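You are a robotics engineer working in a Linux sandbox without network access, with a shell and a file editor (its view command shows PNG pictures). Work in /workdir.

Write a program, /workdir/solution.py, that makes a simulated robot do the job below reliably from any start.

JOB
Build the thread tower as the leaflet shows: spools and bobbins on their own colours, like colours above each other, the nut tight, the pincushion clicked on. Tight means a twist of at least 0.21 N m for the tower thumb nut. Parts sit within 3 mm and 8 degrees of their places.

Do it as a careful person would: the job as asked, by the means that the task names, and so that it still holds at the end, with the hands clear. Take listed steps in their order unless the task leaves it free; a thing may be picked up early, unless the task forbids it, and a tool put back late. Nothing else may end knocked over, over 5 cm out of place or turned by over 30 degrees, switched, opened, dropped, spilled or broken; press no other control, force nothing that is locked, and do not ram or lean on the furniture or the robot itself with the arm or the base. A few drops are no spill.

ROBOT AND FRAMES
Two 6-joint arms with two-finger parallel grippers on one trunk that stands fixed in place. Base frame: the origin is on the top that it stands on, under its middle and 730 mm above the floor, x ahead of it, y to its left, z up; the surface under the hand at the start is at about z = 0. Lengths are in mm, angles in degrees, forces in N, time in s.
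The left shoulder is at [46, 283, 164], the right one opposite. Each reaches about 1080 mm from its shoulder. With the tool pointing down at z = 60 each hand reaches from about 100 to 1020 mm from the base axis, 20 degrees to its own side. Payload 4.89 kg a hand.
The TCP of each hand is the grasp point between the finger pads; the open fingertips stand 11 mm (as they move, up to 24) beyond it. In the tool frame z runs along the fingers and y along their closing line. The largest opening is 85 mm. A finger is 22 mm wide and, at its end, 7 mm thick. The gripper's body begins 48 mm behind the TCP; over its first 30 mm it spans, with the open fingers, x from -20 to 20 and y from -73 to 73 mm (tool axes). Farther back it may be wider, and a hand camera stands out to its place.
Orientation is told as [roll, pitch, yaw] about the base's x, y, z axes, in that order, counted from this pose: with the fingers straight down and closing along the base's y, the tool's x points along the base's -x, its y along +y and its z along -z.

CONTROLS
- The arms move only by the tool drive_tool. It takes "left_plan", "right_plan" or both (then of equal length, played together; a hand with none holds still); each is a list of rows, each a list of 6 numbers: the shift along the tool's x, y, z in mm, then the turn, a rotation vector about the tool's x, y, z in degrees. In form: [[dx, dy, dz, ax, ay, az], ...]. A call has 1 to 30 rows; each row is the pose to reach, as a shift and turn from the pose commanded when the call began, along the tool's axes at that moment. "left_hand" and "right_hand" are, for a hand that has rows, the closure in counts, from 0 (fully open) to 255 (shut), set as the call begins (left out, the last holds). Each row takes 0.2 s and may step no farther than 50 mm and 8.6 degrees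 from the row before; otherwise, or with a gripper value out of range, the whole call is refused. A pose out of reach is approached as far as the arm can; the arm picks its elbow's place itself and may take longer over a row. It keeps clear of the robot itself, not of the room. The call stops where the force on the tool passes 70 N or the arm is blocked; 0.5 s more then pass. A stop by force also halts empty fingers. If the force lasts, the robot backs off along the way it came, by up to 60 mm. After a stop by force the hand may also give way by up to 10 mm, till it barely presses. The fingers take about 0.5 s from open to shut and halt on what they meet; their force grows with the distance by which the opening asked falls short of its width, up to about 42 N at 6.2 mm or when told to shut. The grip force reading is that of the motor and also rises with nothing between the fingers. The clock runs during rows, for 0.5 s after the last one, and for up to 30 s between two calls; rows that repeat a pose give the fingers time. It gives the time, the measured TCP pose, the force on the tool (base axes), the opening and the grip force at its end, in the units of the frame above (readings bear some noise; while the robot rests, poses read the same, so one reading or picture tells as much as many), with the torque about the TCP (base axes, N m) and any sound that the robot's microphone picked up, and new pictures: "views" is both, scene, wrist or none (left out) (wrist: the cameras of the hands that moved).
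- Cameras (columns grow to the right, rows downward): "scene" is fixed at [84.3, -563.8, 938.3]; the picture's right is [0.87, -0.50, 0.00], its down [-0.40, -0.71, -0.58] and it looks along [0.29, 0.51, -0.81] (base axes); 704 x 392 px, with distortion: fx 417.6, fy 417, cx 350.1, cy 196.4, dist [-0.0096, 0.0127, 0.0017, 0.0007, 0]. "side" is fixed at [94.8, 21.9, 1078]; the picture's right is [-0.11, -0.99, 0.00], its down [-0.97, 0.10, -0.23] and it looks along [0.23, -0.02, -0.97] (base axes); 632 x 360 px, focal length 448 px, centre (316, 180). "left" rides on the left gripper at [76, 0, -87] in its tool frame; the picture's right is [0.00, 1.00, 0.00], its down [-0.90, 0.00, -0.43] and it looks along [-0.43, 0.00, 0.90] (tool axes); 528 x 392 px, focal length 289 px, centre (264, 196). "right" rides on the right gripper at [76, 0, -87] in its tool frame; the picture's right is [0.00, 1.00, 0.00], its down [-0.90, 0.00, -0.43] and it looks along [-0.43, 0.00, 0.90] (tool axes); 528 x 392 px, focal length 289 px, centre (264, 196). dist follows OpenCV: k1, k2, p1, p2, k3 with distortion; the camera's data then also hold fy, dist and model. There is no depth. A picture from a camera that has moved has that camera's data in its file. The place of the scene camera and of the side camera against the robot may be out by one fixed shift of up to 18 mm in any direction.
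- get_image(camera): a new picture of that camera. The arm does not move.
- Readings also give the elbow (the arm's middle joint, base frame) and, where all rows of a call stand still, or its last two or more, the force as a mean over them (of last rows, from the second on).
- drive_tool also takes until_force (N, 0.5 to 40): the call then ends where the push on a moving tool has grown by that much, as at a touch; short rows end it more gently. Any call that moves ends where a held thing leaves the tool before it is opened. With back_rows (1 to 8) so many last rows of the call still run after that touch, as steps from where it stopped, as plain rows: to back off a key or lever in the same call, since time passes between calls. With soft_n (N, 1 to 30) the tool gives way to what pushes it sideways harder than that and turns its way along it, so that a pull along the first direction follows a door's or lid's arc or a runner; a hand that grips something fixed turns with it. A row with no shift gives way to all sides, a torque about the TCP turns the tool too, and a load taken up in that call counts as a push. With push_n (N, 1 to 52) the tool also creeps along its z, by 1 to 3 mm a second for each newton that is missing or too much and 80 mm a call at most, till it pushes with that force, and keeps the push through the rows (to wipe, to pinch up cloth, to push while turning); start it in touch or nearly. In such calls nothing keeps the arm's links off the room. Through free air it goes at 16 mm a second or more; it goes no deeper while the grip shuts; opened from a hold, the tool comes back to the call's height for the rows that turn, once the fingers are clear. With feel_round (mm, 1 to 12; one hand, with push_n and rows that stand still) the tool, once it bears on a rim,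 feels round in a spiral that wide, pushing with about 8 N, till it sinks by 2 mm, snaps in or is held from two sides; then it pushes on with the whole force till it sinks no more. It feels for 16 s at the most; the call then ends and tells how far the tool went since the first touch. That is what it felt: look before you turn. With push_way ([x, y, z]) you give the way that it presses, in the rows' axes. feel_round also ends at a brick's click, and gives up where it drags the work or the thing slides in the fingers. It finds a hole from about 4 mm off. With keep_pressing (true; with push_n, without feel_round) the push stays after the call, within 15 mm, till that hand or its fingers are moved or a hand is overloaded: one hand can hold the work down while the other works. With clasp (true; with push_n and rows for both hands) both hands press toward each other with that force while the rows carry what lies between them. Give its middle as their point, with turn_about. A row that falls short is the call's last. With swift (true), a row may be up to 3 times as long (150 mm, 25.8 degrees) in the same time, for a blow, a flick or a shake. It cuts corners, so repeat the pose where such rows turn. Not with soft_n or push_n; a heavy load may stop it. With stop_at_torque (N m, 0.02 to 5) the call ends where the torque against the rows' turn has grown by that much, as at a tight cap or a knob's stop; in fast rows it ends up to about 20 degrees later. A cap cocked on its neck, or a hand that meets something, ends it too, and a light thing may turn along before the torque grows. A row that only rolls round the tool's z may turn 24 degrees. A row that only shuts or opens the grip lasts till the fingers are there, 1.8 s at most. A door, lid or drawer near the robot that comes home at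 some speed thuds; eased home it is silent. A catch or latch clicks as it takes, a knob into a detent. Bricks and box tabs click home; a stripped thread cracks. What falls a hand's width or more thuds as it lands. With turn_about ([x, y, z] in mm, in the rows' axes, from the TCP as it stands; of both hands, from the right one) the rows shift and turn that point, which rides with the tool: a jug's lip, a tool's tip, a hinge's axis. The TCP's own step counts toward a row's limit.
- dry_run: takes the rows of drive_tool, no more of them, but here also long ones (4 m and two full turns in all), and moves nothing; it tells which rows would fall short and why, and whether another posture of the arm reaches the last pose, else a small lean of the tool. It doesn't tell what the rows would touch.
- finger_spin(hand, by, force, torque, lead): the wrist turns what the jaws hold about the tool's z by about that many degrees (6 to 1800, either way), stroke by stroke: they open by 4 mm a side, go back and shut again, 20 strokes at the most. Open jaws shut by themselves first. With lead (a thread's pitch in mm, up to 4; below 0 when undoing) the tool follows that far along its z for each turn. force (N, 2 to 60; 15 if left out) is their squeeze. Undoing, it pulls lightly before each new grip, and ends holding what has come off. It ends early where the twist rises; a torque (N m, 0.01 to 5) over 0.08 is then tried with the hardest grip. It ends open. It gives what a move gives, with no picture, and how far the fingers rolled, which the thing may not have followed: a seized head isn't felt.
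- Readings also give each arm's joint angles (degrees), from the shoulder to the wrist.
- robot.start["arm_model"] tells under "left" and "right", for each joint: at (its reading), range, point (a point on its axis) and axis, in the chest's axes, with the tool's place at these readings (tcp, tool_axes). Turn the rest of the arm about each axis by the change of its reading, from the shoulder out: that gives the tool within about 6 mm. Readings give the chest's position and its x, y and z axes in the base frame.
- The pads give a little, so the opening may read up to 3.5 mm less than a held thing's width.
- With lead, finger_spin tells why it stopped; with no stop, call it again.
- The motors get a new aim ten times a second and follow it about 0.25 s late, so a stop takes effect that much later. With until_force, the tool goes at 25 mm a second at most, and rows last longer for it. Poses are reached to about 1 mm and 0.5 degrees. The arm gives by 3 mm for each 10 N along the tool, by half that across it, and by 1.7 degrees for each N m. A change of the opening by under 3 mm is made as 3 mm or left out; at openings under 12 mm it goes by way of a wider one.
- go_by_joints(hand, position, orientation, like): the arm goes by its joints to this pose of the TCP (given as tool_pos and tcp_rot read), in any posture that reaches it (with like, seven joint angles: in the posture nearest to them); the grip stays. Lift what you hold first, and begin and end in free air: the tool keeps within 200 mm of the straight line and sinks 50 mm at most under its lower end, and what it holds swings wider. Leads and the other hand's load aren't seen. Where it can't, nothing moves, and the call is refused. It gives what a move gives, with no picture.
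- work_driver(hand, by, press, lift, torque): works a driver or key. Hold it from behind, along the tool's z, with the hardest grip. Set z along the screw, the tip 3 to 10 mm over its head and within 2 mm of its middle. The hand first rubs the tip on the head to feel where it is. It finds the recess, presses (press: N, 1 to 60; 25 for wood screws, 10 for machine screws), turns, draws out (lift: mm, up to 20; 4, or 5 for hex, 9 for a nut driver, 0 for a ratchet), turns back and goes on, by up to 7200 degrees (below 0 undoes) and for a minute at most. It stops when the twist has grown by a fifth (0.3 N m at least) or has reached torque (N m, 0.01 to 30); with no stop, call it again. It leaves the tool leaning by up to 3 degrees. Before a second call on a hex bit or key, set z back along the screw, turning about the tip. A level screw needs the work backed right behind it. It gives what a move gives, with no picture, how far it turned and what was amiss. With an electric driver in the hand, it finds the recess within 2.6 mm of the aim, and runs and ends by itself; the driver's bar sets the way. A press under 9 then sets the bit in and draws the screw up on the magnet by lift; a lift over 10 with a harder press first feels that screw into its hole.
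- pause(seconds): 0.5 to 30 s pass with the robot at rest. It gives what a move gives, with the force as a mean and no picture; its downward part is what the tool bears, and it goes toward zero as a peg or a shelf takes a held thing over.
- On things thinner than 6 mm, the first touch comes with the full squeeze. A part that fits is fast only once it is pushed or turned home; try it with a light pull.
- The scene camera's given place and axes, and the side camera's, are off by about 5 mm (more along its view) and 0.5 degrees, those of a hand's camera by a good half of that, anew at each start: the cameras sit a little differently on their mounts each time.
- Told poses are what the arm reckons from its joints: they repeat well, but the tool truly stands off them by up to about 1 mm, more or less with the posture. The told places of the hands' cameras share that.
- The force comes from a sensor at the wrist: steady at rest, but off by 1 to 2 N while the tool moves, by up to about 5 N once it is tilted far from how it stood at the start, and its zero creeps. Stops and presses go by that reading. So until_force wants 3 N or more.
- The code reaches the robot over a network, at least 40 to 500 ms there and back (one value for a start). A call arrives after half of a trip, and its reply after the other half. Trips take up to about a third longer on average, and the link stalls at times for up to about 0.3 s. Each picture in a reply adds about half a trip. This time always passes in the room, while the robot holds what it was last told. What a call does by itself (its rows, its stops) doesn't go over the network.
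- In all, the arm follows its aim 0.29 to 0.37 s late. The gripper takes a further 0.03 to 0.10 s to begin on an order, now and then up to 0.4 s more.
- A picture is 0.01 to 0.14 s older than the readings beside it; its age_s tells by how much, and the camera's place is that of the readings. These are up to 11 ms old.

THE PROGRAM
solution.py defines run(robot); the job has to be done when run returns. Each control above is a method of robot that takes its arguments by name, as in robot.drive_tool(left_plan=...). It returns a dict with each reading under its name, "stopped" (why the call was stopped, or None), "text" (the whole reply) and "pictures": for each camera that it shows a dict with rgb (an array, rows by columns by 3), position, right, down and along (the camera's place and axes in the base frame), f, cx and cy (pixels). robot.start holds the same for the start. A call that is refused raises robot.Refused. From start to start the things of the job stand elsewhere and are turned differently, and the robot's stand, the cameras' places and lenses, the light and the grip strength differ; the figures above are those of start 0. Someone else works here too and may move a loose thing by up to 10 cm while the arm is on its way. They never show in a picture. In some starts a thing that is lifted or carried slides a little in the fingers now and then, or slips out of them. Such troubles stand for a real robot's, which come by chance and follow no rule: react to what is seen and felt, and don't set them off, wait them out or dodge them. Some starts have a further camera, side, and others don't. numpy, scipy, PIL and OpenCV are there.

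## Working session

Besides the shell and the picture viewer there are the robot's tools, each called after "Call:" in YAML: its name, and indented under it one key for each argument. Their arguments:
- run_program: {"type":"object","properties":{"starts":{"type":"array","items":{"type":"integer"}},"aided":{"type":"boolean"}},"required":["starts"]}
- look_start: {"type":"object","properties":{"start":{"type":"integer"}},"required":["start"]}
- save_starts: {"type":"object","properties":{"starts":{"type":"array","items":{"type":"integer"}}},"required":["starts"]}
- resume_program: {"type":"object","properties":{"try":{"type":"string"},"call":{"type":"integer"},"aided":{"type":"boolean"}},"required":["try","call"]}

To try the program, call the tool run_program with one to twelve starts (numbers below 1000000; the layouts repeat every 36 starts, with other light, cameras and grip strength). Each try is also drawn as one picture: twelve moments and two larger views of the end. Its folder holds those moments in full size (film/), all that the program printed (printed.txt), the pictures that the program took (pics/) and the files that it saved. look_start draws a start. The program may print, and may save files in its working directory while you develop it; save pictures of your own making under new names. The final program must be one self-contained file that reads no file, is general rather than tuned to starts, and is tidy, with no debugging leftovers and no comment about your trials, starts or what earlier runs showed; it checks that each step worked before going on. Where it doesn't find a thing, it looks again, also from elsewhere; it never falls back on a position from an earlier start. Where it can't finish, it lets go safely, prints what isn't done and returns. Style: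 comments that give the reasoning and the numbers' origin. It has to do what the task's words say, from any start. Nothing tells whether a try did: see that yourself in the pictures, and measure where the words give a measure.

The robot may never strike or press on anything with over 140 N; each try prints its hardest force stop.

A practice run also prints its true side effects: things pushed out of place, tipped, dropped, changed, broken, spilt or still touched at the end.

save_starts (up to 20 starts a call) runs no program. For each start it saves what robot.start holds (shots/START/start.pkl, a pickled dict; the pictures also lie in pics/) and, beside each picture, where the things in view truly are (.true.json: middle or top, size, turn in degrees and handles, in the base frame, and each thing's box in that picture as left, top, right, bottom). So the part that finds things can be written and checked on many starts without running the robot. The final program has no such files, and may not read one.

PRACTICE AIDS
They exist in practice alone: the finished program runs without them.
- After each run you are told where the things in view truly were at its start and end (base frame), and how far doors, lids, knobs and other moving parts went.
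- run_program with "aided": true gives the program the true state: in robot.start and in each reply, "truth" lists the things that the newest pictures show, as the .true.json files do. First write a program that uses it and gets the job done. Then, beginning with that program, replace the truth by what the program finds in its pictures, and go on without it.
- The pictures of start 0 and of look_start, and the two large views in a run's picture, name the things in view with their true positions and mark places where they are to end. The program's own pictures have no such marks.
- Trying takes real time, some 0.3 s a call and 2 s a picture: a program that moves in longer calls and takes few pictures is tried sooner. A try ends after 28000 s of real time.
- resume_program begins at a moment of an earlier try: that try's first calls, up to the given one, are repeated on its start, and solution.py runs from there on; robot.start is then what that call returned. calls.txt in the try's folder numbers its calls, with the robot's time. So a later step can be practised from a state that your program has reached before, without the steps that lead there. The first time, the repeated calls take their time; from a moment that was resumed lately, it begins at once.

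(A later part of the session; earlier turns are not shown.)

Call:
run_program:
  starts: [82,120,87]
  aided: true

```text
start 82: the program ran to its end; ended at 1784 s after 817 calls; force stops 0; side effects: none; picture: runs/043_start82/film.png
truly, at the start (base frame, mm): thread tower base middle [316.0, -32.0, 93.0], turned -85.0 degrees; wooden spool middle [282.0, 206.0, 30.0], turned -175.0 degrees; matching bobbin middle [277.0, 152.0, 13.0], turned 168.0 degrees; wooden spool middle [287.0, 286.0, 30.0], turned -172.0 degrees; matching bobbin middle [296.0, 246.0, 13.0], turned -87.0 degrees; wooden spool middle [492.0, 286.0, 23.0], turned 82.0 degrees; matching bobbin middle [225.0, 254.0, 13.0], turned 35.0 degrees; wooden spool middle [343.0, 276.0, 30.0], turned -89.0 degrees; matching bobbin middle [493.0, 156.0, 6.0], turned 38.0 degrees; wooden spool middle [422.0, 260.0, 30.0], turned -90.0 degrees; matching bobbin middle [393.0, 320.0, 13.0], turned -114.0 degrees; wooden spool middle [405.0, 199.0, 30.0], turned 82.0 degrees; matching bobbin middle [556.0, 102.0, 6.0], turned 120.0 degrees; long column middle [389.0, 141.0, 39.0], turned -155.0 degrees; short column middle [342.0, 132.0, 21.0], turned -90.0 degrees; bobbin tier middle [412.0, -382.0, 20.0], turned -90.0 degrees
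truly, at the end (base frame, mm): thread tower base middle [316.0, -32.0, 93.0], turned -85.0 degrees; wooden spool middle [259.0, -72.0, 45.0], turned -175.0 degrees; matching bobbin middle [275.0, -60.0, 100.0], turned 157.0 degrees; wooden spool middle [323.0, -101.0, 45.0], turned -174.0 degrees; matching bobbin middle [320.0, -81.0, 100.0], turned -87.0 degrees; wooden spool middle [380.0, -61.0, 45.0], turned 81.0 degrees; matching bobbin middle [361.0, -54.0, 100.0], turned 49.0 degrees; wooden spool middle [373.0, 8.0, 45.0], turned -99.0 degrees; matching bobbin middle [358.0, -4.0, 100.0], turned 36.0 degrees; wooden spool middle [310.0, 38.0, 45.0], turned -90.0 degrees; matching bobbin middle [312.0, 18.0, 100.0], turned -117.0 degrees; wooden spool middle [252.0, -3.0, 45.0], turned 81.0 degrees; matching bobbin middle [272.0, -10.0, 100.0], turned 117.0 degrees; long column middle [316.0, -32.0, 54.0], turned -155.0 degrees; short column middle [316.0, -32.0, 126.0], turned -72.0 degrees; bobbin tier middle [316.0, -32.0, 99.0], turned -86.0 degrees
Trouble: the blue bobbin has left its peg.
The thread tower is built.

start 120: the program ran to its end; ended at 919 s after 465 calls; force stops 0; side effects: none; picture: runs/043_start120/film.png
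truly, at the start (base frame, mm): thread tower base middle [224.0, -89.0, 93.0], turned 3.0 degrees; wooden spool middle [397.0, 283.0, 30.0], turned 68.0 degrees; matching bobbin middle [221.0, 234.0, 13.0], turned 17.0 degrees; wooden spool middle [486.0, 224.0, 23.0], turned 85.0 degrees; matching bobbin middle [296.0, 210.0, 13.0], turned -90.0 degrees; wooden spool middle [422.0, 144.0, 30.0], turned -90.0 degrees; matching bobbin middle [238.0, 276.0, 13.0], turned -90.0 degrees; wooden spool middle [489.0, 123.0, 23.0], turned -106.0 degrees; matching bobbin middle [282.0, 170.0, 13.0], turned 139.0 degrees; wooden spool middle [360.0, 136.0, 30.0], turned 28.0 degrees; matching bobbin middle [408.0, 221.0, 13.0], turned 104.0 degrees; wooden spool middle [340.0, 193.0, 30.0], turned -32.0 degrees; matching bobbin middle [296.0, 276.0, 13.0], turned -90.0 degrees; long column middle [415.0, 82.0, 39.0], turned -90.0 degrees; short column middle [362.0, 67.0, 21.0], turned 19.0 degrees; bobbin tier middle [356.0, -439.0, 20.0], turned 79.0 degrees
truly, at the end (base frame, mm): thread tower base middle [223.0, -89.0, 93.0], turned 3.0 degrees; wooden spool middle [261.0, -149.0, 45.0], turned 68.0 degrees; matching bobbin middle [250.0, -132.0, 100.0], turned -10.0 degrees; wooden spool middle [294.0, -86.0, 45.0], turned 56.0 degrees; matching bobbin middle [273.0, -88.0, 100.0], turned -93.0 degrees; wooden spool middle [256.0, -27.0, 45.0], turned -91.0 degrees; matching bobbin middle [247.0, -46.0, 100.0], turned -62.0 degrees; wooden spool middle [186.0, -31.0, 45.0], turned -122.0 degrees; matching bobbin middle [198.0, -47.0, 100.0], turned 85.0 degrees; wooden spool middle [154.0, -93.0, 45.0], turned 27.0 degrees; matching bobbin middle [174.0, -91.0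, 100.0], turned 104.0 degrees; wooden spool middle [192.0, -151.0, 45.0], turned -39.0 degrees; matching bobbin middle [200.0, -133.0, 100.0], turned -86.0 degrees; long column middle [223.0, -90.0, 54.0], turned -87.0 degrees; short column middle [223.0, -89.0, 126.0], turned 15.0 degrees; bobbin tier middle [224.0, -89.0, 99.0], turned 1.0 degrees
Trouble: the green spool has been moved.
Trouble: the thumb nut slipped out of the fingers.
Traceback (most recent call last):
  File "solution.py", line 1854, in run
    try: _run(_Rec(robot))
         ~~~~^^^^^^^^^^^^^
  File "solution.py", line 1803, in run
    stage()
    ~~~~~^^
  File "solution.py", line 1779, in build
    if not self.advance():
           ~~~~~~~~~~~~^^
  File "solution.py", line 1761, in advance
    self.review()
    ~~~~~~~~~~~^^
  File "solution.py", line 1820, in _r
    if 'done' not in _S: self.furniture.remove(_S['skipped'].cylinders()[0])
                                               ~~^^^^^^^^^^^
KeyError: 'skipped'

start 87: the program ran to its end; ended at 1874 s after 831 calls; force stops 0; side effects: none; picture: runs/043_start87/film.png
truly, at the start (base frame, mm): thread tower base middle [320.0, -76.0, 93.0], turned -89.0 degrees; wooden spool middle [471.0, 252.0, 23.0], turned 93.0 degrees; matching bobbin middle [238.0, 210.0, 13.0], turned -90.0 degrees; wooden spool middle [387.0, 266.0, 30.0], turned -57.0 degrees; matching bobbin middle [426.0, 147.0, 13.0], turned 14.0 degrees; wooden spool middle [377.0, 152.0, 30.0], turned -88.0 degrees; matching bobbin middle [238.0, 276.0, 13.0], turned -90.0 degrees; wooden spool middle [486.0, 188.0, 23.0], turned 11.0 degrees; matching bobbin middle [288.0, 173.0, 13.0], turned -84.0 degrees; wooden spool middle [422.0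, 210.0, 30.0], turned -90.0 degrees; matching bobbin middle [223.0, 170.0, 13.0], turned 18.0 degrees; wooden spool middle [489.0, 132.0, 23.0], turned 56.0 degrees; matching bobbin middle [296.0, 276.0, 13.0], turned -90.0 degrees; long column middle [411.0, 93.0, 39.0], turned -166.0 degrees; short column middle [306.0, 87.0, 21.0], turned 76.0 degrees; bobbin tier middle [412.0, -432.0, 20.0], turned -90.0 degrees
truly, at the end (base frame, mm): thread tower base middle [319.0, -76.0, 93.0], turned -89.0 degrees; wooden spool middle [259.0, -112.0, 45.0], turned 103.0 degrees; matching bobbin middle [276.0, -101.0, 100.0], turned -101.0 degrees; wooden spool middle [320.0, -147.0, 45.0], turned -57.0 degrees; matching bobbin middle [319.0, -126.0, 100.0], turned -42.0 degrees; wooden spool middle [381.0, -111.0, 45.0], turned -78.0 degrees; matching bobbin middle [363.0, -101.0, 100.0], turned -86.0 degrees; wooden spool middle [380.0, -41.0, 45.0], turned 12.0 degrees; matching bobbin middle [364.0, -52.0, 100.0], turned -82.0 degrees; wooden spool middle [318.0, -7.0, 45.0], turned -90.0 degrees; matching bobbin middle [320.0, -27.0, 100.0], turned -7.0 degrees; wooden spool middle [258.0, -43.0, 45.0], turned 48.0 degrees; matching bobbin middle [277.0, -52.0, 100.0], turned -155.0 degrees; long column middle [319.0, -76.0, 54.0], turned -166.0 degrees; short column middle [320.0, -76.0, 126.0], turned 79.0 degrees; bobbin tier middle [320.0, -77.0, 99.0], turned -91.0 degrees
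Trouble: the green bobbin has left its peg.
The thread tower is built.
```

```bash
cd /workdir; python3 dev/rep.py 043 pics | cut -c1-190 | grep -v "hold\|inspect"; cat > dev/ends.py <<'E'
import cv2,numpy as np,glob,sys
ims=[]
for d in sorted(glob.glob(f'/workdir/runs/{sys.argv[1]}_*')):
    f=sorted(glob.glob(d+'/film/*s.png')); a,b=[cv2.imread(x)[22:378] for x in (f[0],f[-1])]
    im=cv2.resize(np.hstack([a,b]),None,fx=0.6,fy=0.6,interpolation=cv2.INTER_AREA); cv2.putText(im,d.split('start')[-1],(3,16),0,0.6,(255,0,255),2); ims.append(im)
ims+=[ims[0]*0]*(len(ims)%2)
cv2.imwrite('/workdir/tmp/b.png',np.vstack([np.hstack(ims[i:i+2]) for i in range(0,len(ims),2)]))
E
python3 dev/ends.py 043; python3 -c "
import cv2,numpy as np
a,b=cv2.imread('tmp/a.png'),cv2.imread('tmp/b.png'); w=max(a.shape[1],b.shape[1])
cv2.imwrite('tmp/a.png',np.vstack([cv2.copyMakeBorder(x,0,0,0,w-x.shape[1],0) for x in (a,b)]))"
```

```text
043_start82 | review 0.10 minshown 1.08 77 | seat 0.50 tower 0.66 true 0.41 | twist ['', '', '', 'row 9 ', '', '', '', 'row 7 '] | heard [(796, 'snap')] | pushed 10 felt [] dry 0 ['cpu', '75
      810.0 #430 TROUBLE the blue bobbin has left its peg
      931.5 #500 put down [390. -357.83 28.94 90. 0.] tilt 0
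      975.7 #524 put down [330. 242.17 29.26 90. 0.] tilt 0
      1203.8 #550 put down [290. 162.17 24.1 105. 0.] tilt 0
      1244.5 #573 put down [310. -297.83 28.63 -0. 0.] tilt 0
      1287.3 #596 put down [350. -397.83 32.48 -0. 0.] tilt 0
      1400.2 #667 true up 0.3 -0.5 q 0.41
043_start87 | review 0.10 minshown 1.10 74 | seat 0.65 tower 0.69 true 0.45 | twist ['', '', '', 'row 5 ', '', '', '', 'row 4 '] | heard [(810, 'snap')] | pushed 5 felt [] dry 0 ['cpu', '75.
      519.1 #320 true up 2.6 -2.8 q 0.45
      804.9 #402 doubt thimble [-0.32 1.6 0.] q 0.82 shown 1.00
      867.5 #436 TROUBLE the green bobbin has left its peg
      995.6 #511 put down [392. -388.51 29.54 90. 0.] tilt 0
      1040.8 #535 put down [392. 131.49 28.72 90. 0.] tilt 0
      1274.0 #561 put down [352. 231.49 24.17 105. 0.] tilt 0
      1316.6 #584 put down [312. -308.51 28.69 0. 0.] tilt 0
      1357.7 #606 put down [392. -448.51 33.25 90. 0.] tilt 0
043_start120 | review 9.00 minshown 9.00 0 | seat 0.63 tower 0.73 true 0.36 | twist ['', '', '', 'row 12'] | heard [(368, 'thud')] | pushed 3 felt [] dry 0 ['cpu', '33.6']
      88.4 #59 TROUBLE the green spool has been moved
      585.6 #356 true up 5.8 -5.7 q 0.36
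      606.4 #369 TROUBLE the thumb nut slipped out of the fingers
      919.2 #465 CRASH Traceback (most recent call last):
```

View /workdir/tmp/a.png

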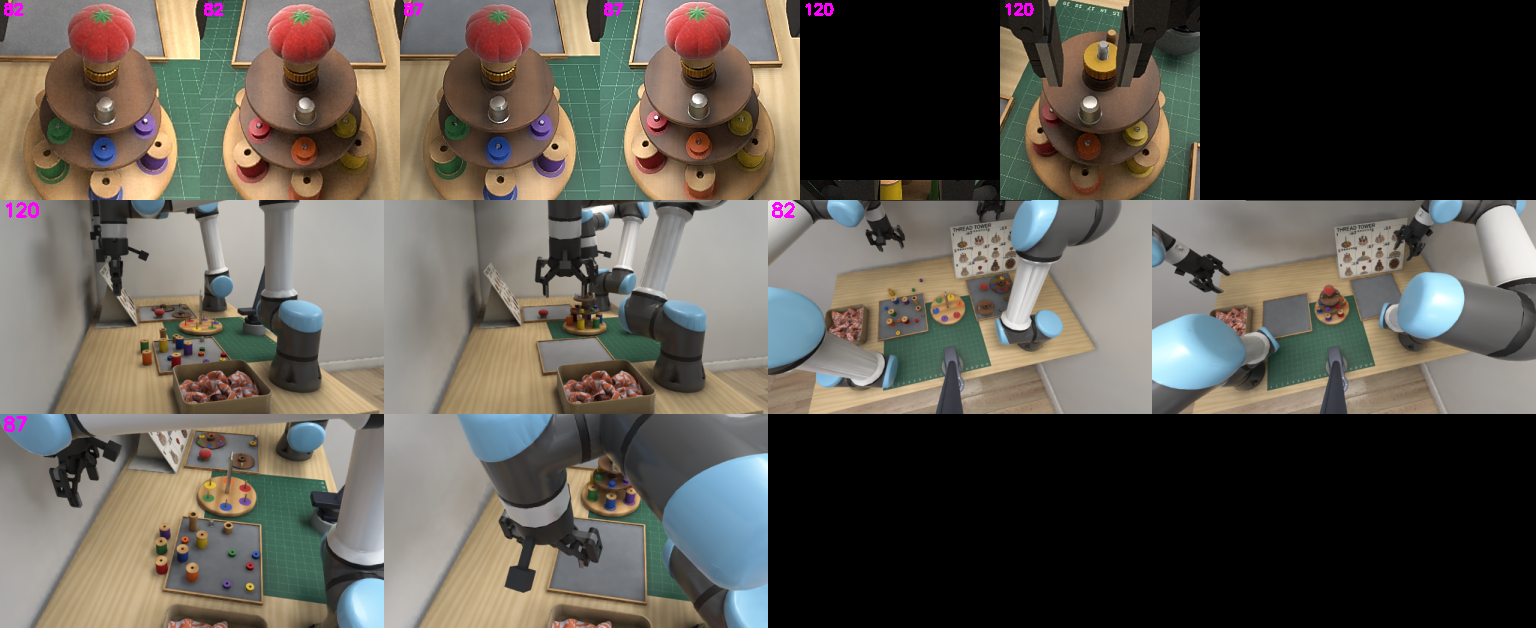

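```bash
cd /workdir && ls && wc -l src/*.py && grep -n "def true_up" -A60 src/p3.py
```

```text
dev
pics
runs
shots
solution.py
src
start0
tmp
  626 src/p1.py
  314 src/p2.py
  866 src/p3.py
 1806 total
653:    def true_up(self, seat):
654-        """A tier may have turned in the fingers on its way down the rod: turn it back in line with the base."""
655-        arm, tier = self.active, self.active.load
656-        tier.pose[2, 3] = seat[2, 3]
657-        seen = measure_turn(tier, [arm.look()], spread=(2, 2, 2, 1, 1, 2), reach=8.0)
658-        error = wrapped(azimuth(seat[:3, 0]) - seen.yaw, SYMMETRY[seen.kind])
659-        trace("true up", round(error, 1), round(wrapped(seen.yaw - arm.load.yaw), 1), "q %.2f" % seen.quality, truth(seen))  # dev
660-        if seen.quality > 0.5 and abs(error) > 1:
661-            arm.move(arm.pose + [0, 0, 0, error, 0])
662-
663-    def click_on(self):
664-        """Press the pincushion down the stud, a little harder each time, until it is heard to snap home."""
665-        arm = self.active
666-        for force in (14, 20, 28, 36, 44, 52):
667-            if "snap" not in arm.heard:
668-                arm.press(force)
669-        arm.move(hand_pose(arm.hand))  # ease off
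670-        if "snap" not in arm.heard:
671-            raise Trouble("the pincushion hasn't clicked on")
672-
673-    def set_on_peg(self, step, peg, yaw):
674-        arm = self.active
675-        arm.heard = ""
676-        self.thread(self.line_up(step, peg, yaw), step.entry)
677-        if step.kind in SYMMETRY:
678-            self.true_up(self.seat(step, peg))
679-        if step.kind is CUSHION:
680-            self.click_on()
681-        self.let_go()
682-
683-    def check_seat(self, part, entry):
684-        """See that a part sits down on its seat and, if a tier, in line.  If not, it counts as loose again."""
685-        seen = self.sight_on_peg(part, entry)
686-        turn = abs(wrapped(seen.yaw - self.base.yaw, SYMMETRY.get(part.kind, 1)))
687-        trace("seat", part.name, seen.place - part.place, "q %.2f shown %.2f" % (seen.quality, seen.shown), "turn %.1f" % turn, truth(part))  # dev
688-        seated = seen.place[2] < part.place[2] + 2 and turn < 4  # 3 mm and 8 degrees are allowed
689-        if seen.quality > 0.45 and seated and (part.kind is not CUSHION or "snap" in self.active.heard):
690-            part.pose = frame(part.place, seen.yaw)
691-            return
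692-        self.tower.remove(part)
693-        if seen.quality > 0.45:
694-            self.loose.append(seen)
695-        raise Trouble(f"the {part.name} doesn't sit in its place")
696-
697-    def mount(self, step, part):
698-        """Set a standing part on the tower.  Returns whether there was a way to."""
699-        arm, peg = self.use_arm_for(part.place), self.peg_for(step, part)
700-        if step.kind is TIER:  # once in the hand, it hides the tower
701-            self.refind_tower()
702-        grasp = self.approach(part, self.grasps_for_seat(part, self.seat(step, peg)))
703-        if not grasp:
704-            return False
705-        self.take(part, grasp)
706-        try:
707-            self.set_on_peg(step, peg, grasp.yaw)
708-        except Trouble as trouble:
709-            if arm.held or norm(arm.pose[:2] - self.seat(step, peg)[:2, 3]) > 10:
710-                raise
711-            print(f"Trouble: {trouble}.  It may have slid down its peg.")
712-            trace("TROUBLE over the peg", trouble)  # dev
713-            arm.move(raised(arm.pose, 50), step=15)
```

```bash
cd /workdir && ls -d */ ; ls runs 2>/dev/null | tail -30; cat dev/build.sh; cat dev/tr.sh
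```

```text
dev/
pics/
runs/
shots/
src/
start0/
tmp/
039_start47
039_start49
039_start53
040_start72
040_start73
040_start74
040_start75
040_start76
040_start77
040_start78
040_start79
040_start80
040_start81
040_start85
040_start89
041_start108
041_start109
041_start116
041_start117
041_start82
041_start83
041_start84
041_start86
041_start87
041_start88
041_start90
041_start91
043_start120
043_start82
043_start87
#!/bin/bash
cd /workdir
if [ "$1" = final ]; then cat src/p1.py src/p2.py src/p3.py | grep -v '# dev$' > solution.py
else cat src/p1.py src/p2.py src/p3.py $1 dev/tail.py > solution.py; fi
python3 -c "import ast;ast.parse(open('solution.py').read())"; wc -l solution.py
#!/bin/bash
# tr.sh run from to
awk -v a=$2 -v b=$3 '{n=substr($2,2)+0} n>=a&&n<=b' /workdir/runs/$1/trace.txt | sed 's/the force on the tool changed.*//; s/  */ /g; s/\[ /[/g; s/ \]/]/g; s/{} \[\]//; s/stopped in row/stop/' | cut -c1-${4:-210}
```

```bash
cd /workdir && cat src/p1.py
```

```text
"""Build the thread tower with two arms, guided by the two hand cameras.

Lengths are in mm, angles in degrees, forces in N.  The sizes of the parts
were measured on close pictures and with the jaws.
"""
from dataclasses import dataclass, replace

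import cv2
import numpy as np
from scipy.spatial.transform import Rotation


# ---------------------------------------------------------------- the parts

@dataclass(frozen=True, eq=False)
class Kind:
    """The shape of a part.  Heights count from its foot."""
    name: str
    count: int
    body: tuple              # stacked cylinders (radius, top) that enclose it
    rims: tuple = ()         # (radius, height, arc seen from above, arc seen from below): edges round its axis
    flanks: tuple = ()       # (radius, height, radius, height): straight sides
    dome: tuple = None       # (radius, height, half thickness) of a flattened ball
    spots: tuple = None      # (how many, distance from the axis) of a ring of pegs
    peg: "Kind" = None       # the shape of each of them, with its colour disc
    width: float = 0.0       # what the jaws read when they hold it
    tip: float = 0.0         # height at which the fingertips take it
    band: tuple = None       # heights between which it is widest, unless it is so from end to end
    falls: tuple = ()        # tilts at which it can come to rest after a fall
    two_ended: bool = False  # the same either way up

    @property
    def radius(self):
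        return max(radius for radius, _ in self.body)

    @property
    def height(self):
        return self.body[-1][1]

    def underside(self, tilt):
        """How far its lowest point lies below its middle at a tilt."""
        cos, sin = np.cos(np.radians(tilt)), np.sin(np.radians(tilt))
        rings = [(self.body[0][0], 0, 0), self.dome or (0, 0, 0)] + [(*rim[:2], 0) for rim in self.rims]
        return max(np.hypot(radius * sin, bulge * cos) + (self.height / 2 - z) * cos for radius, z, bulge in rings)


# Arcs of a rim, counted from the side that faces the camera.
ALL, FAR, NEAR, NONE = (0, 360), (80, 280), (-60, 60), (0, 0)


def tube_ends(radius, bore, height, arc=ALL):
    return (radius, height, arc, NEAR), (bore, height, ALL, NONE), (radius, 0, NEAR, arc), (bore, 0, NONE, ALL)


SPOOL_PEG = Kind("spool peg", 6, ((3, 55),), rims=((20, 22, ALL, NONE),))
BOBBIN_PEG = Kind("bobbin peg", 6, ((2.4, 23),), rims=((13, 8, ALL, NONE),))
THIMBLE_PEG = Kind("thimble peg", 2, ((4.5, 19),), rims=((4.1, 19, ALL, NONE), (4.5, 6, NEAR, NONE)),
                   flanks=((4.5, 7.5, 4.5, 17.5),))
BASE = Kind("base", 1, ((100, 22), (7, 154), (4, 186)), spots=(6, 70), peg=SPOOL_PEG)
SPOOL = Kind("spool", 6, ((16, 46),), width=31.3, tip=24, falls=(90,), two_ended=True,
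             rims=tube_ends(15.7, 3.75, 46) + ((15, 3, NEAR, NONE), (15, 43, NONE, NEAR)),
             flanks=((15, 5, 15, 41),))
BOBBIN = Kind("bobbin", 6, ((10.3, 11.7),), width=20.2, tip=2, falls=(90,), two_ended=True,
              rims=tube_ends(10.25, 3.05, 11.7, FAR), flanks=((9.8, 2, 9.8, 9.7),))
LONG = Kind("long column", 1, ((14, 64),), width=26.6, tip=44, falls=(90,), two_ended=True,
            rims=tube_ends(13.8, 7.35, 64),
            flanks=((13.9, 4, 13, 18), (11.6, 28, 11.6, 36), (13, 46, 13.9, 60)))
SHORT = Kind("short column", 1, ((14, 28),), width=27.2, tip=10, falls=(90,), two_ended=True,
             rims=tube_ends(13.8, 7.35, 28), flanks=((14, 3, 14, 25),))
TIER = Kind("bobbin tier", 1, ((66, 8), (17, 26)), width=33.6, tip=10.5,
            rims=((16, 26, FAR, NONE),), spots=(6, 50), peg=BOBBIN_PEG)
TOP = Kind("thimble tier", 1, ((52, 6), (15, 19)), width=29.5, tip=9,
           rims=((52, 6, FAR, NONE), (52, 0, NEAR, NONE), (14.4, 18, ALL, NONE), (6.5, 18, ALL, NONE)),
           spots=(2, 39), peg=THIMBLE_PEG)
NUT = Kind("thumb nut", 1, ((8.5, 4), (14.8, 14)), width=29.0, tip=3, band=(4, 14), falls=(90, 180),
           rims=((14.8, 14, ALL, NEAR), (4, 14, ALL, NONE), (14.8, 4, NEAR, ALL),
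                 (8.5, 0, NONE, ALL), (4, 0, NONE, ALL)),
           flanks=((14.8, 5, 14.8, 13),))
THIMBLE = Kind("thimble", 2, ((9.4, 22),), width=17.0, tip=3, band=(0, 3), falls=(97, 180),
               rims=((5.1, 21.7, ALL, NEAR), (9.2, 0.3, NEAR, NEAR), (7.6, 0, NONE, ALL)),
               flanks=((8.3, 4, 7.2, 17),))
CUSHION = Kind("pincushion", 1, ((15.2, 13), (26, 47)), width=50.0, tip=15, band=(27, 31), falls=(70, 180),
               rims=((15.2, 0, NEAR, ALL), (4.5, 0, NONE, ALL), (15.2, 14, NEAR, NEAR)),
               flanks=((15.2, 1, 15.2, 12),), dome=(25.4, 29, 18))
LOOSE_KINDS = (TIER, TOP, SPOOL, LONG, SHORT, NUT, BOBBIN, CUSHION, THIMBLE)

# The colours counter-clockwise round the base and the tier, with their hues when a tray shows as grey.
COLOURS = ("orange", "yellow", "green", "blue", "purple", "red")
HUES = np.array([18, 47, 120, 222, 270, 358])
LEVELS = (0.0, 7.0)  # a part stands on the table or on a tray's floor
RIM_TOP = 14.0       # of a tray


# ----------------------------------------------------------------- geometry

UP = np.array([0.0, 0.0, 1.0])
inverse, norm = np.linalg.inv, np.linalg.norm


def frame(place=(0, 0, 0), yaw=0.0, lean=0.0):
    """One or many 4 x 4 frames, turned about z by yaw and then about their own y by lean."""
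    cos, sin = (function(np.radians(lean))[..., None] for function in (np.cos, np.sin))
    result = np.tile(np.eye(4), np.shape(place)[:-1] + (1, 1))
    result[..., :3, 0] = cos * heading(yaw) - sin * UP
    result[..., :3, 1] = heading(yaw + 90)
    result[..., :3, 2] = sin * heading(yaw) + cos * UP
    result[..., :3, 3] = place
    return result


def shifted(shift, turn=(0, 0, 0)):
    """A 4 x 4 pose from a shift and a rotation vector."""
    pose = np.eye(4)
    pose[:3, :3] = cv2.Rodrigues(np.radians(np.asarray(turn, float)))[0]
    pose[:3, 3] = shift
    return pose


def apply(pose, points):
    """Points carried by one frame, or by each of many."""
    shift = pose[..., None, :3, 3] if np.ndim(points) > 1 else pose[..., :3, 3]
    return np.asarray(points, float) @ np.swapaxes(pose[..., :3, :3], -1, -2) + shift


def heading(angle):
    angle = np.radians(angle)
    return np.stack([np.cos(angle), np.sin(angle), np.zeros_like(angle)], -1)


def azimuth(vector):
    return np.degrees(np.arctan2(vector[..., 1], vector[..., 0]))


def wrapped(angle, period=360):
    return (angle + period / 2) % period - period / 2


def rim_edge(radius, height, arc=ALL):
    """Points, about 2 mm apart, and tangents of a circle's arc."""
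    count = int(np.clip(radius * np.radians(arc[1] - arc[0]) / 2, 16 * (arc[1] - arc[0]) / 360, 28))
    angles = np.interp(np.arange(count) + 0.5, [0, count], arc)
    return np.stack([radius * heading(angles) + height * UP, heading(angles + 90)])


def with_dome(edges, radius, height, bulge, eye):
    """Add a dome's outline to the edges that it doesn't hide.  Stretched to a unit ball, it shows a circle."""
    scale = np.array([radius, radius, bulge])
    sight, points = (eye - height * UP) / scale, (edges[0] - height * UP) / scale
    far = norm(sight)
    circle = rim_edge(radius, 0) / radius @ frame(lean=90 - azimuth(sight[::2]))[:3, :3].T * np.sqrt(1 - far ** -2)
    circle[0] += sight / far ** 2 + height * UP / scale
    ways = (sight - points) / norm(sight - points, axis=1, keepdims=True)
    passes = norm(points - np.minimum((points * ways).sum(1, keepdims=True), 0) * ways, axis=1)
    return np.concatenate([edges[:, passes > 0.99], circle * scale], 1)


def flank_edges(low_radius, low, high_radius, high, eye):
    """Points and tangents of the two lines along which the eye grazes a cone."""
    at_eye = low_radius + (high_radius - low_radius) * (eye[2] - low) / (high - low)
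    angle = np.degrees(np.arccos(np.clip(at_eye / (norm(eye[:2]) + 1e-6), -1, 1)))
    lines = []
    for way in heading(np.array([angle, -angle])):
        start, end = way * low_radius + [0, 0, low], way * high_radius + [0, 0, high]
        points = np.linspace(start, end, int(np.clip((high - low) / 2.5, 3, 10)))
        lines.append(np.stack([points, np.broadcast_to(end - start, points.shape)]))
    return np.concatenate(lines, 1)


def outline(kind, eye):
    """The edges of a part as [points, tangents], seen from eye; all in the part's frame."""
    ahead = np.array([norm(eye[:2]), 0, eye[2]])
    end_on = ahead[0] < 0.25 * abs(ahead[2])  # its flanks then shrink to nothing
    edges = [np.zeros((2, 0, 3))] + [flank_edges(*flank, ahead) for flank in kind.flanks if not end_on]
    for radius, height, *arcs in kind.rims:
        edge_on = radius * abs(eye[2] - height) < 1.5 * norm(eye)  # its two sides then merge into one line
        edges.append(rim_edge(radius, height, min(arcs, key=np.ptp) if edge_on else arcs[int(eye[2] < height)]))
    edges = np.concatenate(edges, 1)
    if kind.dome:
        edges = with_dome(edges, *kind.dome, ahead)
    edges = [edges @ frame(yaw=azimuth(eye))[:3, :3].T]
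    if kind.spots:
        count, distance = kind.spots
        for spot in distance * heading(np.arange(0, 360, 360 / count)):
            edges.append(outline(kind.peg, eye - spot))
            edges[-1][0] += spot
    return np.concatenate(edges, 1)


def hidden(points, eye, cylinders):
    """Which points lie behind one of the upright cylinders (x, y, radius, bottom, top)."""
    sight = eye - points
    behind = np.zeros(len(points), bool)
    for x, y, radius, bottom, top in cylinders:
        enter, leave = np.sort(np.clip((np.array([[bottom], [top]]) - points[:, 2]) / sight[:, 2], 0, 1), 0)
        offset = [x, y] - points[:, :2]
        nearest = np.clip((offset * sight[:, :2]).sum(1) / (sight[:, :2] ** 2).sum(1), enter, leave)
        behind |= (leave > enter + 0.01) & (norm(offset - nearest[:, None] * sight[:, :2], axis=1) < radius + 1)
    return behind


def fingertip(opening):
    """How far the fingertips stand beyond the TCP: they swing on links 57.5 mm long."""
    return np.sqrt(57.5 ** 2 - (opening / 2 - 5.7) ** 2) - 33


def finger_sections(opening):
    """Corners of cross-sections of both fingers in the tool frame: [finger, section, corner]."""
    pad, tip = opening / 2, fingertip(opening)
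    sections = ((tip, 11, pad, pad + 7), (tip - 15, 11, pad, pad + 8), (tip - 30, 11, pad, pad + 13),
                (tip - 40, 14, pad, pad + 25), (tip - 50, 19.5, pad - 2, pad + 31), (-62, 19.5, 8, 73))
    return np.array([[[(x, side * y, z) for x in (-half, half) for y in (inner, outer)]
                      for z, half, inner, outer in sections] for side in (-1, 1)])


# ----------------------------------------------------------------- pictures

class View:
    """One picture of a hand camera, ready for matching outlines."""

    def __init__(self, picture, arm):
        self.arm, self.tool = arm, arm.told_tool
        axes = np.array([picture["right"], picture["down"], picture["along"]], float).T
        self.told = shifted(picture["position"], Rotation.from_matrix(axes).as_rotvec(degrees=True))
        self.focus = picture["f"]
        self.centre = np.array([picture["cx"], picture["cy"]]) - 0.5  # counted from a pixel's middle
        self.rgb = cv2.GaussianBlur(np.asarray(picture["rgb"], np.float32), (0, 0), 0.7)

        # Where the scene shows: not at the border and not behind the fingers.
        self.free = np.zeros(self.rgb.shape[:2], np.uint8)
        self.free[3:-3, 3:-3] = 1
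        for finger in self.pixels(apply(inverse(self.told @ arm.mount) @ self.tool, finger_sections(arm.opening))):
            for lower, upper in zip(finger, finger[1:]):
                cv2.fillConvexPoly(self.free, cv2.convexHull(np.vstack([lower, upper]).round().astype(np.int32)), 0)

        # The direction of each edge as a doubled angle, so that dark-to-light and light-to-dark agree.
        # Slopes well over the grain (1.5 grey levels a pixel) all count alike, whatever the light.
        slope = cv2.Sobel(self.rgb, -1, 1, 0, scale=1 / 8) + 1j * cv2.Sobel(self.rgb, -1, 0, 1, scale=1 / 8)
        doubled = (slope ** 2).mean(2)
        self.field = (doubled / (np.abs(doubled) + 1.5 ** 2) * self.free).astype(np.complex64)

    @property
    def pose(self):
        return shifted(self.arm.offset) @ self.told @ self.arm.mount

    @property
    def eye(self):
        return self.pose[:3, 3]

    def pixels(self, seen):
        """Pixels of points given in the camera's frame."""
        return self.centre + self.focus * seen[..., :2] / np.maximum(seen[..., 2:], 1)

    def cells(self, column, row):
        height, width = self.free.shape
        return (np.clip(row + 0.5, 0, height - 1).astype(np.int32) * width
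                + np.clip(column + 0.5, 0, width - 1).astype(np.int32))

    def shows(self, points, cylinders=()):
        pixels = self.pixels(apply(inverse(self.pose), points))
        return (self.free.take(self.cells(*pixels.T)) > 0) & ~hidden(points, self.eye, cylinders)

    def colours(self, points, cylinders=()):
        pixels = self.pixels(apply(inverse(self.pose), points[self.shows(points, cylinders)]))
        return self.rgb.reshape(-1, 3)[self.cells(*pixels.T)] * self.arm.balance

    def agreement(self, poses, edges):
        """For many poses at once: how much of the outline runs along edges, and how much is in view."""
        to_camera = (inverse(self.pose)[:3] @ poses).astype(np.float32)
        points = np.c_[edges[0], np.ones(edges.shape[1])].T.astype(np.float32)
        tangents = edges[1].T.astype(np.float32)
        x, y, z = (to_camera[:, axis] @ points for axis in range(3))
        dx, dy, dz = (to_camera[:, axis, :3] @ tangents for axis in range(3))
        x, y = x / np.maximum(z, 1), y / np.maximum(z, 1)
        dx, dy = dx - x * dz, dy - y * dz
        cells = self.cells(x * self.focus + float(self.centre[0]), y * self.focus + float(self.centre[1]))
        field = self.field.take(cells)
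        along = (field.real * (dy * dy - dx * dx) - field.imag * 2 * dx * dy) / (dx * dx + dy * dy + 1e-9)
        return along.mean(1), self.free.take(cells).mean(1)

    def nearest_edges(self, pixels, normals, reach):
        """Distance along each normal to the best edge within reach, and how clear that edge is (0 to 1)."""
        steps = np.arange(-reach - 0.75, reach + 0.76, 0.25)
        profile = 0
        for aside in (-0.8, 0, 0.8):
            spots = (pixels + aside * normals[:, ::-1] * [-1, 1])[:, None] + steps[:, None] * normals[:, None]
            profile = profile + cv2.remap(self.rgb, spots.astype(np.float32), None, cv2.INTER_CUBIC,
                                          borderMode=cv2.BORDER_REPLICATE) / 3
        slope, steps = norm(profile[:, 4:] - profile[:, :-4], axis=2), steps[3:-3]
        before, middle, after = slope[:, :-2], slope[:, 1:-1], slope[:, 2:]
        merit = np.sqrt(middle) * (middle >= before) * (middle > after) * np.exp(-0.5 * (steps / reach) ** 2)
        best = np.arange(len(pixels)), merit.argmax(1)
        bend = np.minimum(before[best] - 2 * middle[best] + after[best], -1e-6)
< truncated lines 293-325 >
...s + 0.01 * unit) - pixels) * normals).sum(1) / 0.01
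                           for unit in np.eye(len(numbers))], 1)
        step = np.zeros(len(numbers))
        for scale in span / np.array([1, 2, 3, 4, 4]):
            # An edge is good to half a pixel; one far from what the others say hardly counts.
            weight = clarity / (1 + ((distance - slopes @ step) / scale) ** 2) ** 2 / 0.5 ** 2
            step = np.linalg.solve(slopes.T @ (slopes * weight[:, None]) + np.diag(spread ** -2),
                                   slopes.T @ (weight * distance) - numbers / spread ** 2)
        numbers += step
    # Clutter offers a near edge to many points, but only the real thing has them all run the right way.
    met = clarity * np.exp(-0.5 * ((distance - slopes @ step) / 0.8) ** 2)
    along = np.hstack([views[index].across(*piece) for index, *piece
                       in zip(used, np.split(project(numbers), ends), np.split(normals, ends))])
    return numbers, float(np.mean(met + along) / 2)


@dataclass(eq=False)
class Part:
    kind: Kind
    pose: np.ndarray      # frame at the middle of its foot; x points to the orange disc or to a peg
    colour: int = None
    quality: float = 0.0  # how well its outline matched
    shown: float = 0.0    # how many whole views of it that rests on

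    @property
    def place(self):
        return self.pose[:3, 3]

    @property
    def middle(self):
        return apply(self.pose, self.kind.height / 2 * UP)

    @property
    def yaw(self):
        return azimuth(self.pose[:3, 0])

    @property
    def tilt(self):
        return np.degrees(np.arctan2(norm(self.pose[:2, 2]), self.pose[2, 2]))

    @property
    def upright(self):
        return self.tilt < 8

    @property
    def bottom(self):
        return self.middle[2] - self.kind.underside(self.tilt)

    @property
    def top(self):
        return self.middle[2] + self.kind.underside(180 - self.tilt)

    @property
    def name(self):
        return self.kind.name if self.colour is None else f"{COLOURS[self.colour]} {self.kind.name}"

    def spot(self, index, height):
        count, distance = self.kind.spots
        return apply(self.pose, distance * heading(360 / count * index) + height * UP)

    def cylinders(self):
        """Upright cylinders (x, y, radius, bottom, top) that enclose the part and its pegs."""
        if self.tilt > 20:
            radius = np.hypot(self.kind.radius, self.kind.height / 6)
            thirds = apply(self.pose, np.outer([1, 3, 5], self.kind.height / 6 * UP))
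            return [(x, y, radius, self.bottom, self.top) for x, y, _ in thirds]
        x, y, z = self.place
        tops = [top for _, top in self.kind.body]
        result = [(x, y, radius, z + bottom, z + top) for (radius, top), bottom in zip(self.kind.body, [0] + tops)]
        if self.kind.spots:
            radius, top = self.kind.peg.body[0]
            result += [(*self.spot(index, 0)[:2], radius, z + tops[0], z + top) for index in range(self.kind.spots[0])]
        return result


def cylinders_of(parts, but=None):
    return [cylinder for part in parts if part is not but for cylinder in part.cylinders()]


def visible_outline(group, view, others):
    """What the view can show of some parts' outlines, in the first part's frame, and its share of the whole."""
    pieces, whole = [], 0
    for part in group:
        edges = outline(part.kind, apply(inverse(part.pose), view.eye))
        whole += edges.shape[1]
        points, tangents = edges[:, view.shows(apply(part.pose, edges[0]), cylinders_of(others, part))]
        to_first = inverse(group[0].pose) @ part.pose
        pieces.append(np.stack([apply(to_first, points), tangents @ to_first[:3, :3].T]))
    edges = np.concatenate(pieces, 1)
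    return edges, edges.shape[1] / whole


def measure(part, views, others=(), riders=(), axes=None, spread=(5, 5, 0, 0, 0, 5), reach=4.0):
    """The part as the views show it, starting from where it is believed to be.

    It may shift along and turn about the given axes (else the robot's, through its middle) by about spread.
    Riders move with it and lend their outlines; others may hide some of it.
    """
    outlines, shares = zip(*(visible_outline([part, *riders], view, others) for view in views))
    axes = frame(part.middle) if axes is None else axes
    cameras, inner = [inverse(view.pose) @ axes for view in views], inverse(axes) @ part.pose
    spread = np.array(spread, float)
    if not part.kind.spots and abs(part.tilt - 90) > 70:
        spread[5] = 0  # a round part on its end shows no turn
    freedoms, spread = np.eye(6)[spread > 0], spread[spread > 0]

    def moved(numbers):
        return shifted(*(numbers @ freedoms).reshape(2, 3)) @ inner

    numbers, quality = fit_outlines(views, outlines, lambda numbers: cameras @ moved(numbers), spread, reach)
    return Part(part.kind, axes @ moved(numbers), part.colour, quality, sum(shares))


def measure_turn(tier, views, others=(), **options):
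    """A tier, anywhere in its 8 degrees of play.  Its rims match at any turn, so its pegs and discs alone decide."""
    pegs = replace(tier.kind, rims=())
    tries = [measure(Part(tier.kind, tier.pose @ frame(yaw=turn)), views, others, **options)
             for turn in range(-12, 13, 3)]
    return max(tries, key=lambda seen: score([
        view.agreement(seen.pose[None], outline(pegs, apply(inverse(seen.pose), view.eye))) for view in views]))


def score(agreements):
    """One figure from several views' agreements with an outline.  Little seen, little score."""
    total, shown = np.sum(agreements, 0)
    return (total / (shown + 0.5)).astype(np.float32)


def round_agreement(kind, view, places, axis):
    """A view's agreement with a round part at many places.  Its outline depends only on the slant of the sight."""
    sight = view.eye - places
    across = np.cross(axis, sight) + 1e-6
    far = norm(across, axis=1)
    poses = frame(places)
    poses[:, :3, 1], poses[:, :3, 2] = across / far[:, None], axis
    poses[:, :3, 0] = np.cross(poses[:, :3, 1], axis)
    slants = 8 * np.round(np.degrees(np.arctan2(far, sight @ axis)) / 8)
    result = np.zeros((2, len(places)))
    for slant in np.unique(slants):
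        alike = slants == slant
        eye = norm(sight[alike], axis=1).mean() * frame(lean=slant)[:3, 2]
        result[:, alike] = view.agreement(poses[alike], outline(kind, eye))
    return result


def square(centre, half):
    return centre[:2] - half, centre[:2] + half


def grid(area, pitch, height):
    """Points at one height that cover an area (low corner, high corner)."""
    xs, ys = (np.arange(low, high + pitch, pitch) for low, high in zip(*area))
    return np.stack(np.broadcast_arrays(xs[:, None], ys, height), -1).astype(float)


def crowds(kind, tilt, middles, others):
    """Whether a part with its middle there would take up the room of one of the others."""
    half = kind.radius if abs(tilt - 90) > 70 else min(kind.radius, kind.height / 2)
    heights, crowded = middles[..., 2], np.zeros(middles.shape[:-1], bool)
    for x, y, radius, bottom, top in cylinders_of(others):
        beside = np.hypot(middles[..., 0] - x, middles[..., 1] - y) > max(half, radius) + 0.3 * min(half, radius)
        crowded |= ~beside & (heights > bottom - 3) & (heights - kind.underside(tilt) < top - 3)
    return crowded


def peaks(kind, views, area, level, tilt, count, others):
    """The poses in an area's free places where a round part, resting at a tilt, agrees best with all views.

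    The level that it rests on is a height, or a function that gives the height at each place.
    """
    points = grid(area, np.clip(kind.radius / 6, 1.5, 2.5), kind.underside(tilt))
    points[..., 2] += level(points) if callable(level) else level
    middles = points.reshape(-1, 3)
    yaws = np.arange(0.0, (180 if kind.two_ended else 360) if tilt % 180 else 1, 12)
    axes = frame(np.zeros((len(yaws), 3)), yaws, tilt)[:, :3, 2]
    scores = np.array([score([round_agreement(kind, view, middles - kind.height / 2 * axis, axis) for view in views])
                       for axis in axes])
    turns, scores = scores.argmax(0), scores.max(0)
    scores[scores < cv2.dilate(scores.reshape(points.shape[:2]), np.ones((7, 7))).ravel()] = 0
    scores[crowds(kind, tilt, middles, others)] = 0
    best = np.argsort(-scores)[:min(count, (scores > 0.15).sum())]
    return frame(middles[best] - kind.height / 2 * axes[turns[best]], yaws[turns[best]], tilt)


def candidates(kind, views, area, others=(), levels=LEVELS, tilts=(0,), count=None):
    """Likely parts of a kind in an area, the best first."""
    poses = []
    for level in levels:
        if not kind.spots:
            poses += [pose for tilt in tilts
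                      for pose in peaks(kind, views, area, level, tilt, count or kind.count + 3, others)]
            continue
        # Find one colour disc, or else the rims, and then try every turn about that place.
        rims, distance = (kind.rims, 0) if kind is TOP else (kind.peg.rims, kind.spots[1])
        seed, wider = Kind("seed", 1, (rims[0][:2],), rims), (area[0] - distance, area[1] + distance)
        seeds = peaks(seed, views, wider, level, 0, 2 * kind.peg.count, others)[:, :3, 3]
        if len(seeds):
            yaws = np.tile(np.arange(0.0, 360, 2), len(seeds))
            tries = frame(np.repeat(seeds, 180, 0) - distance * heading(yaws), yaws)
            poses.append(tries[score([view.agreement(tries, outline(kind, 300 * UP)) for view in views]).argmax()])
    return sorted((measure(Part(kind, pose), views, others) for pose in poses), key=lambda part: -part.quality)


def hue_of(colours):
    """Hue and saturation of some pixels.  Glare washes colours out, so the purest half decides."""
    if len(colours) < 4:
        return 0.0, 0.0
    hue, saturation, _ = cv2.cvtColor(np.float32(colours[None] / 255), cv2.COLOR_RGB2HSV)[0].T
    hue = hue[saturation >= np.median(saturation)]
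    return float(hue[np.abs(wrapped(hue[:, None] - hue)).sum(1).argmin()]), float(np.median(saturation))


def tint(part, views, others=()):
    """Hue and saturation of a part's side, if it is a spool or lies there, and else of its upper end."""
    kind, colours = part.kind, [np.zeros((0, 3), np.float32)]
    for view in views:
        eye = apply(inverse(part.pose), view.eye)
        if kind is not SPOOL and abs(part.tilt - 90) > 45:
            points = 0.6 * kind.radius * heading(np.arange(0, 360, 20)) + (kind.height - 1) * (eye[2] > 0) * UP
        elif norm(eye[:2]) > 0.25 * eye[2]:
            points = np.vstack([0.9 * kind.radius * heading(azimuth(eye) + np.arange(-40, 41, 16)) + z * UP
                                for z in kind.height * np.array([0.26, 0.43, 0.6])])
        else:
            continue  # from straight above only the spool's wood shows
        colours.append(view.colours(apply(part.pose, points), cylinders_of(others, part)))
    return hue_of(np.vstack(colours))


def turn_to_orange(part, views, others=()):
    """Turn the frame of the base or the tier by sixths, so that its x points to the orange disc."""
    radius, height, *_ = part.kind.peg.rims[0]
    ring = 0.87 * radius * heading(np.arange(0, 360, 15))
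    hues, purity = np.transpose([
        hue_of(np.vstack([view.colours(part.spot(index, height) + ring, cylinders_of(others, part)) for view in views]))
        for index in range(6)])
    misfits = [np.abs(wrapped(hues - np.roll(HUES, turn))) @ purity for turn in range(6)]
    part.pose = part.pose @ frame(yaw=60.0 * np.argmin(misfits))


def contrast(part, views):
    """How much the colour of a small part differs from nearly all that surrounds it, as a log ratio."""
    found = [0.0]
    for view in views:
        ring = heading(np.arange(0, 360, 20)) @ view.pose[:3, :3].T
        inner, outer = (view.colours(part.middle + points) for points in (np.vstack([1.5 * ring, 4 * ring]), 16 * ring))
        if len(inner) > 20 and len(outer) > 9:
            found.append(np.percentile(norm(np.log((inner.mean(0) + 10) / (outer + 10)), axis=1), 15))
    return np.median(found[1:] or found)


def conviction(part, views, others):
    """How far the evidence for a measured part exceeds what clutter gives: over 0, it is really there.

    Real parts match by 0.75 and more, clutter by under 0.6.  The mirroring thimble matches less well, but
    nothing else of its shape is without colour.  A small fallen part shows few edges, but stands out as a patch.
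    """
    evidence = part.quality - 0.65 if part.shown > 1.2 else -1.0
    if part.kind is THIMBLE:
        saturation = tint(part, views, others)[1]
        evidence += (0.26 if part.upright else 0.14) - saturation * (0.5 if saturation < 0.5 else 1)
    if part.kind in (BOBBIN, THIMBLE, NUT) and not part.upright:
        evidence += 0.8 * min(contrast(part, views), 0.5) - 0.05
    return evidence


def find_tray(views, area):
    """The corners and the colour of a tray's floor: a patch of one colour, 200 to 330 on a side.  Or None."""
    points = grid(area, 2.0, LEVELS[1])
    places = points.reshape(-1, 3)
    cells = np.hstack([np.flatnonzero(view.shows(places)) for view in views])
    colours = np.vstack([view.colours(places) for view in views])
    ratios = np.diff(np.log(colours + 5))  # the same in light and shade
    for sample in places.mean(0) + np.outer([-40, -110, 30], heading(0)):
        alike = norm(ratios - np.median(ratios[norm(places[cells] - sample, axis=1) < 90], 0), axis=1) < 0.14
        votes = np.bincount(cells, alike - 0.49, len(places)).reshape(points.shape[:2])
        patches = cv2.morphologyEx((votes > 0).astype(np.uint8), cv2.MORPH_OPEN, np.ones((5, 5)))
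        for box in map(cv2.minAreaRect, cv2.findContours(patches, cv2.RETR_EXTERNAL, cv2.CHAIN_APPROX_SIMPLE)[0]):
            if all(200 < 2.0 * side < 330 for side in box[1]):
                return points[0, 0, :2] + 2.0 * cv2.boxPoints(box)[:, ::-1], np.median(colours[alike], 0)
    return None


def calibrate(arm, views, base):
    """Find how the camera really sits on the hand: so that all views agree on the base's six discs.

    The mount is told to about 3 mm (more along the view) and 0.3 degrees; each posture
    adds a few tenths of a mm of its own.  Returns the base as this arm sees it.
    """
    outlines = [visible_outline([base], view, ())[0] for view in views]
    cameras = np.array([view.pose for view in views])

    def moved(numbers, posture=0):
        return frame(base.place + [*numbers[6:8], 0] + posture, base.yaw + numbers[8])

    def to_cameras(numbers):
        return inverse(cameras @ shifted(numbers[:3], numbers[3:6])) @ moved(numbers, numbers[9:].reshape(-1, 3))

    spread = [3, 3, 5, 0.3, 0.3, 0.3, 10, 10, 5] + [0.25] * 3 * len(views)
    numbers, quality = fit_outlines(views, outlines, to_cameras, spread, 9.0)
    if quality > 0.7:
        arm.mount = arm.mount @ shifted(numbers[:3], numbers[3:6])
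    return Part(BASE, moved(numbers), quality=quality)
```

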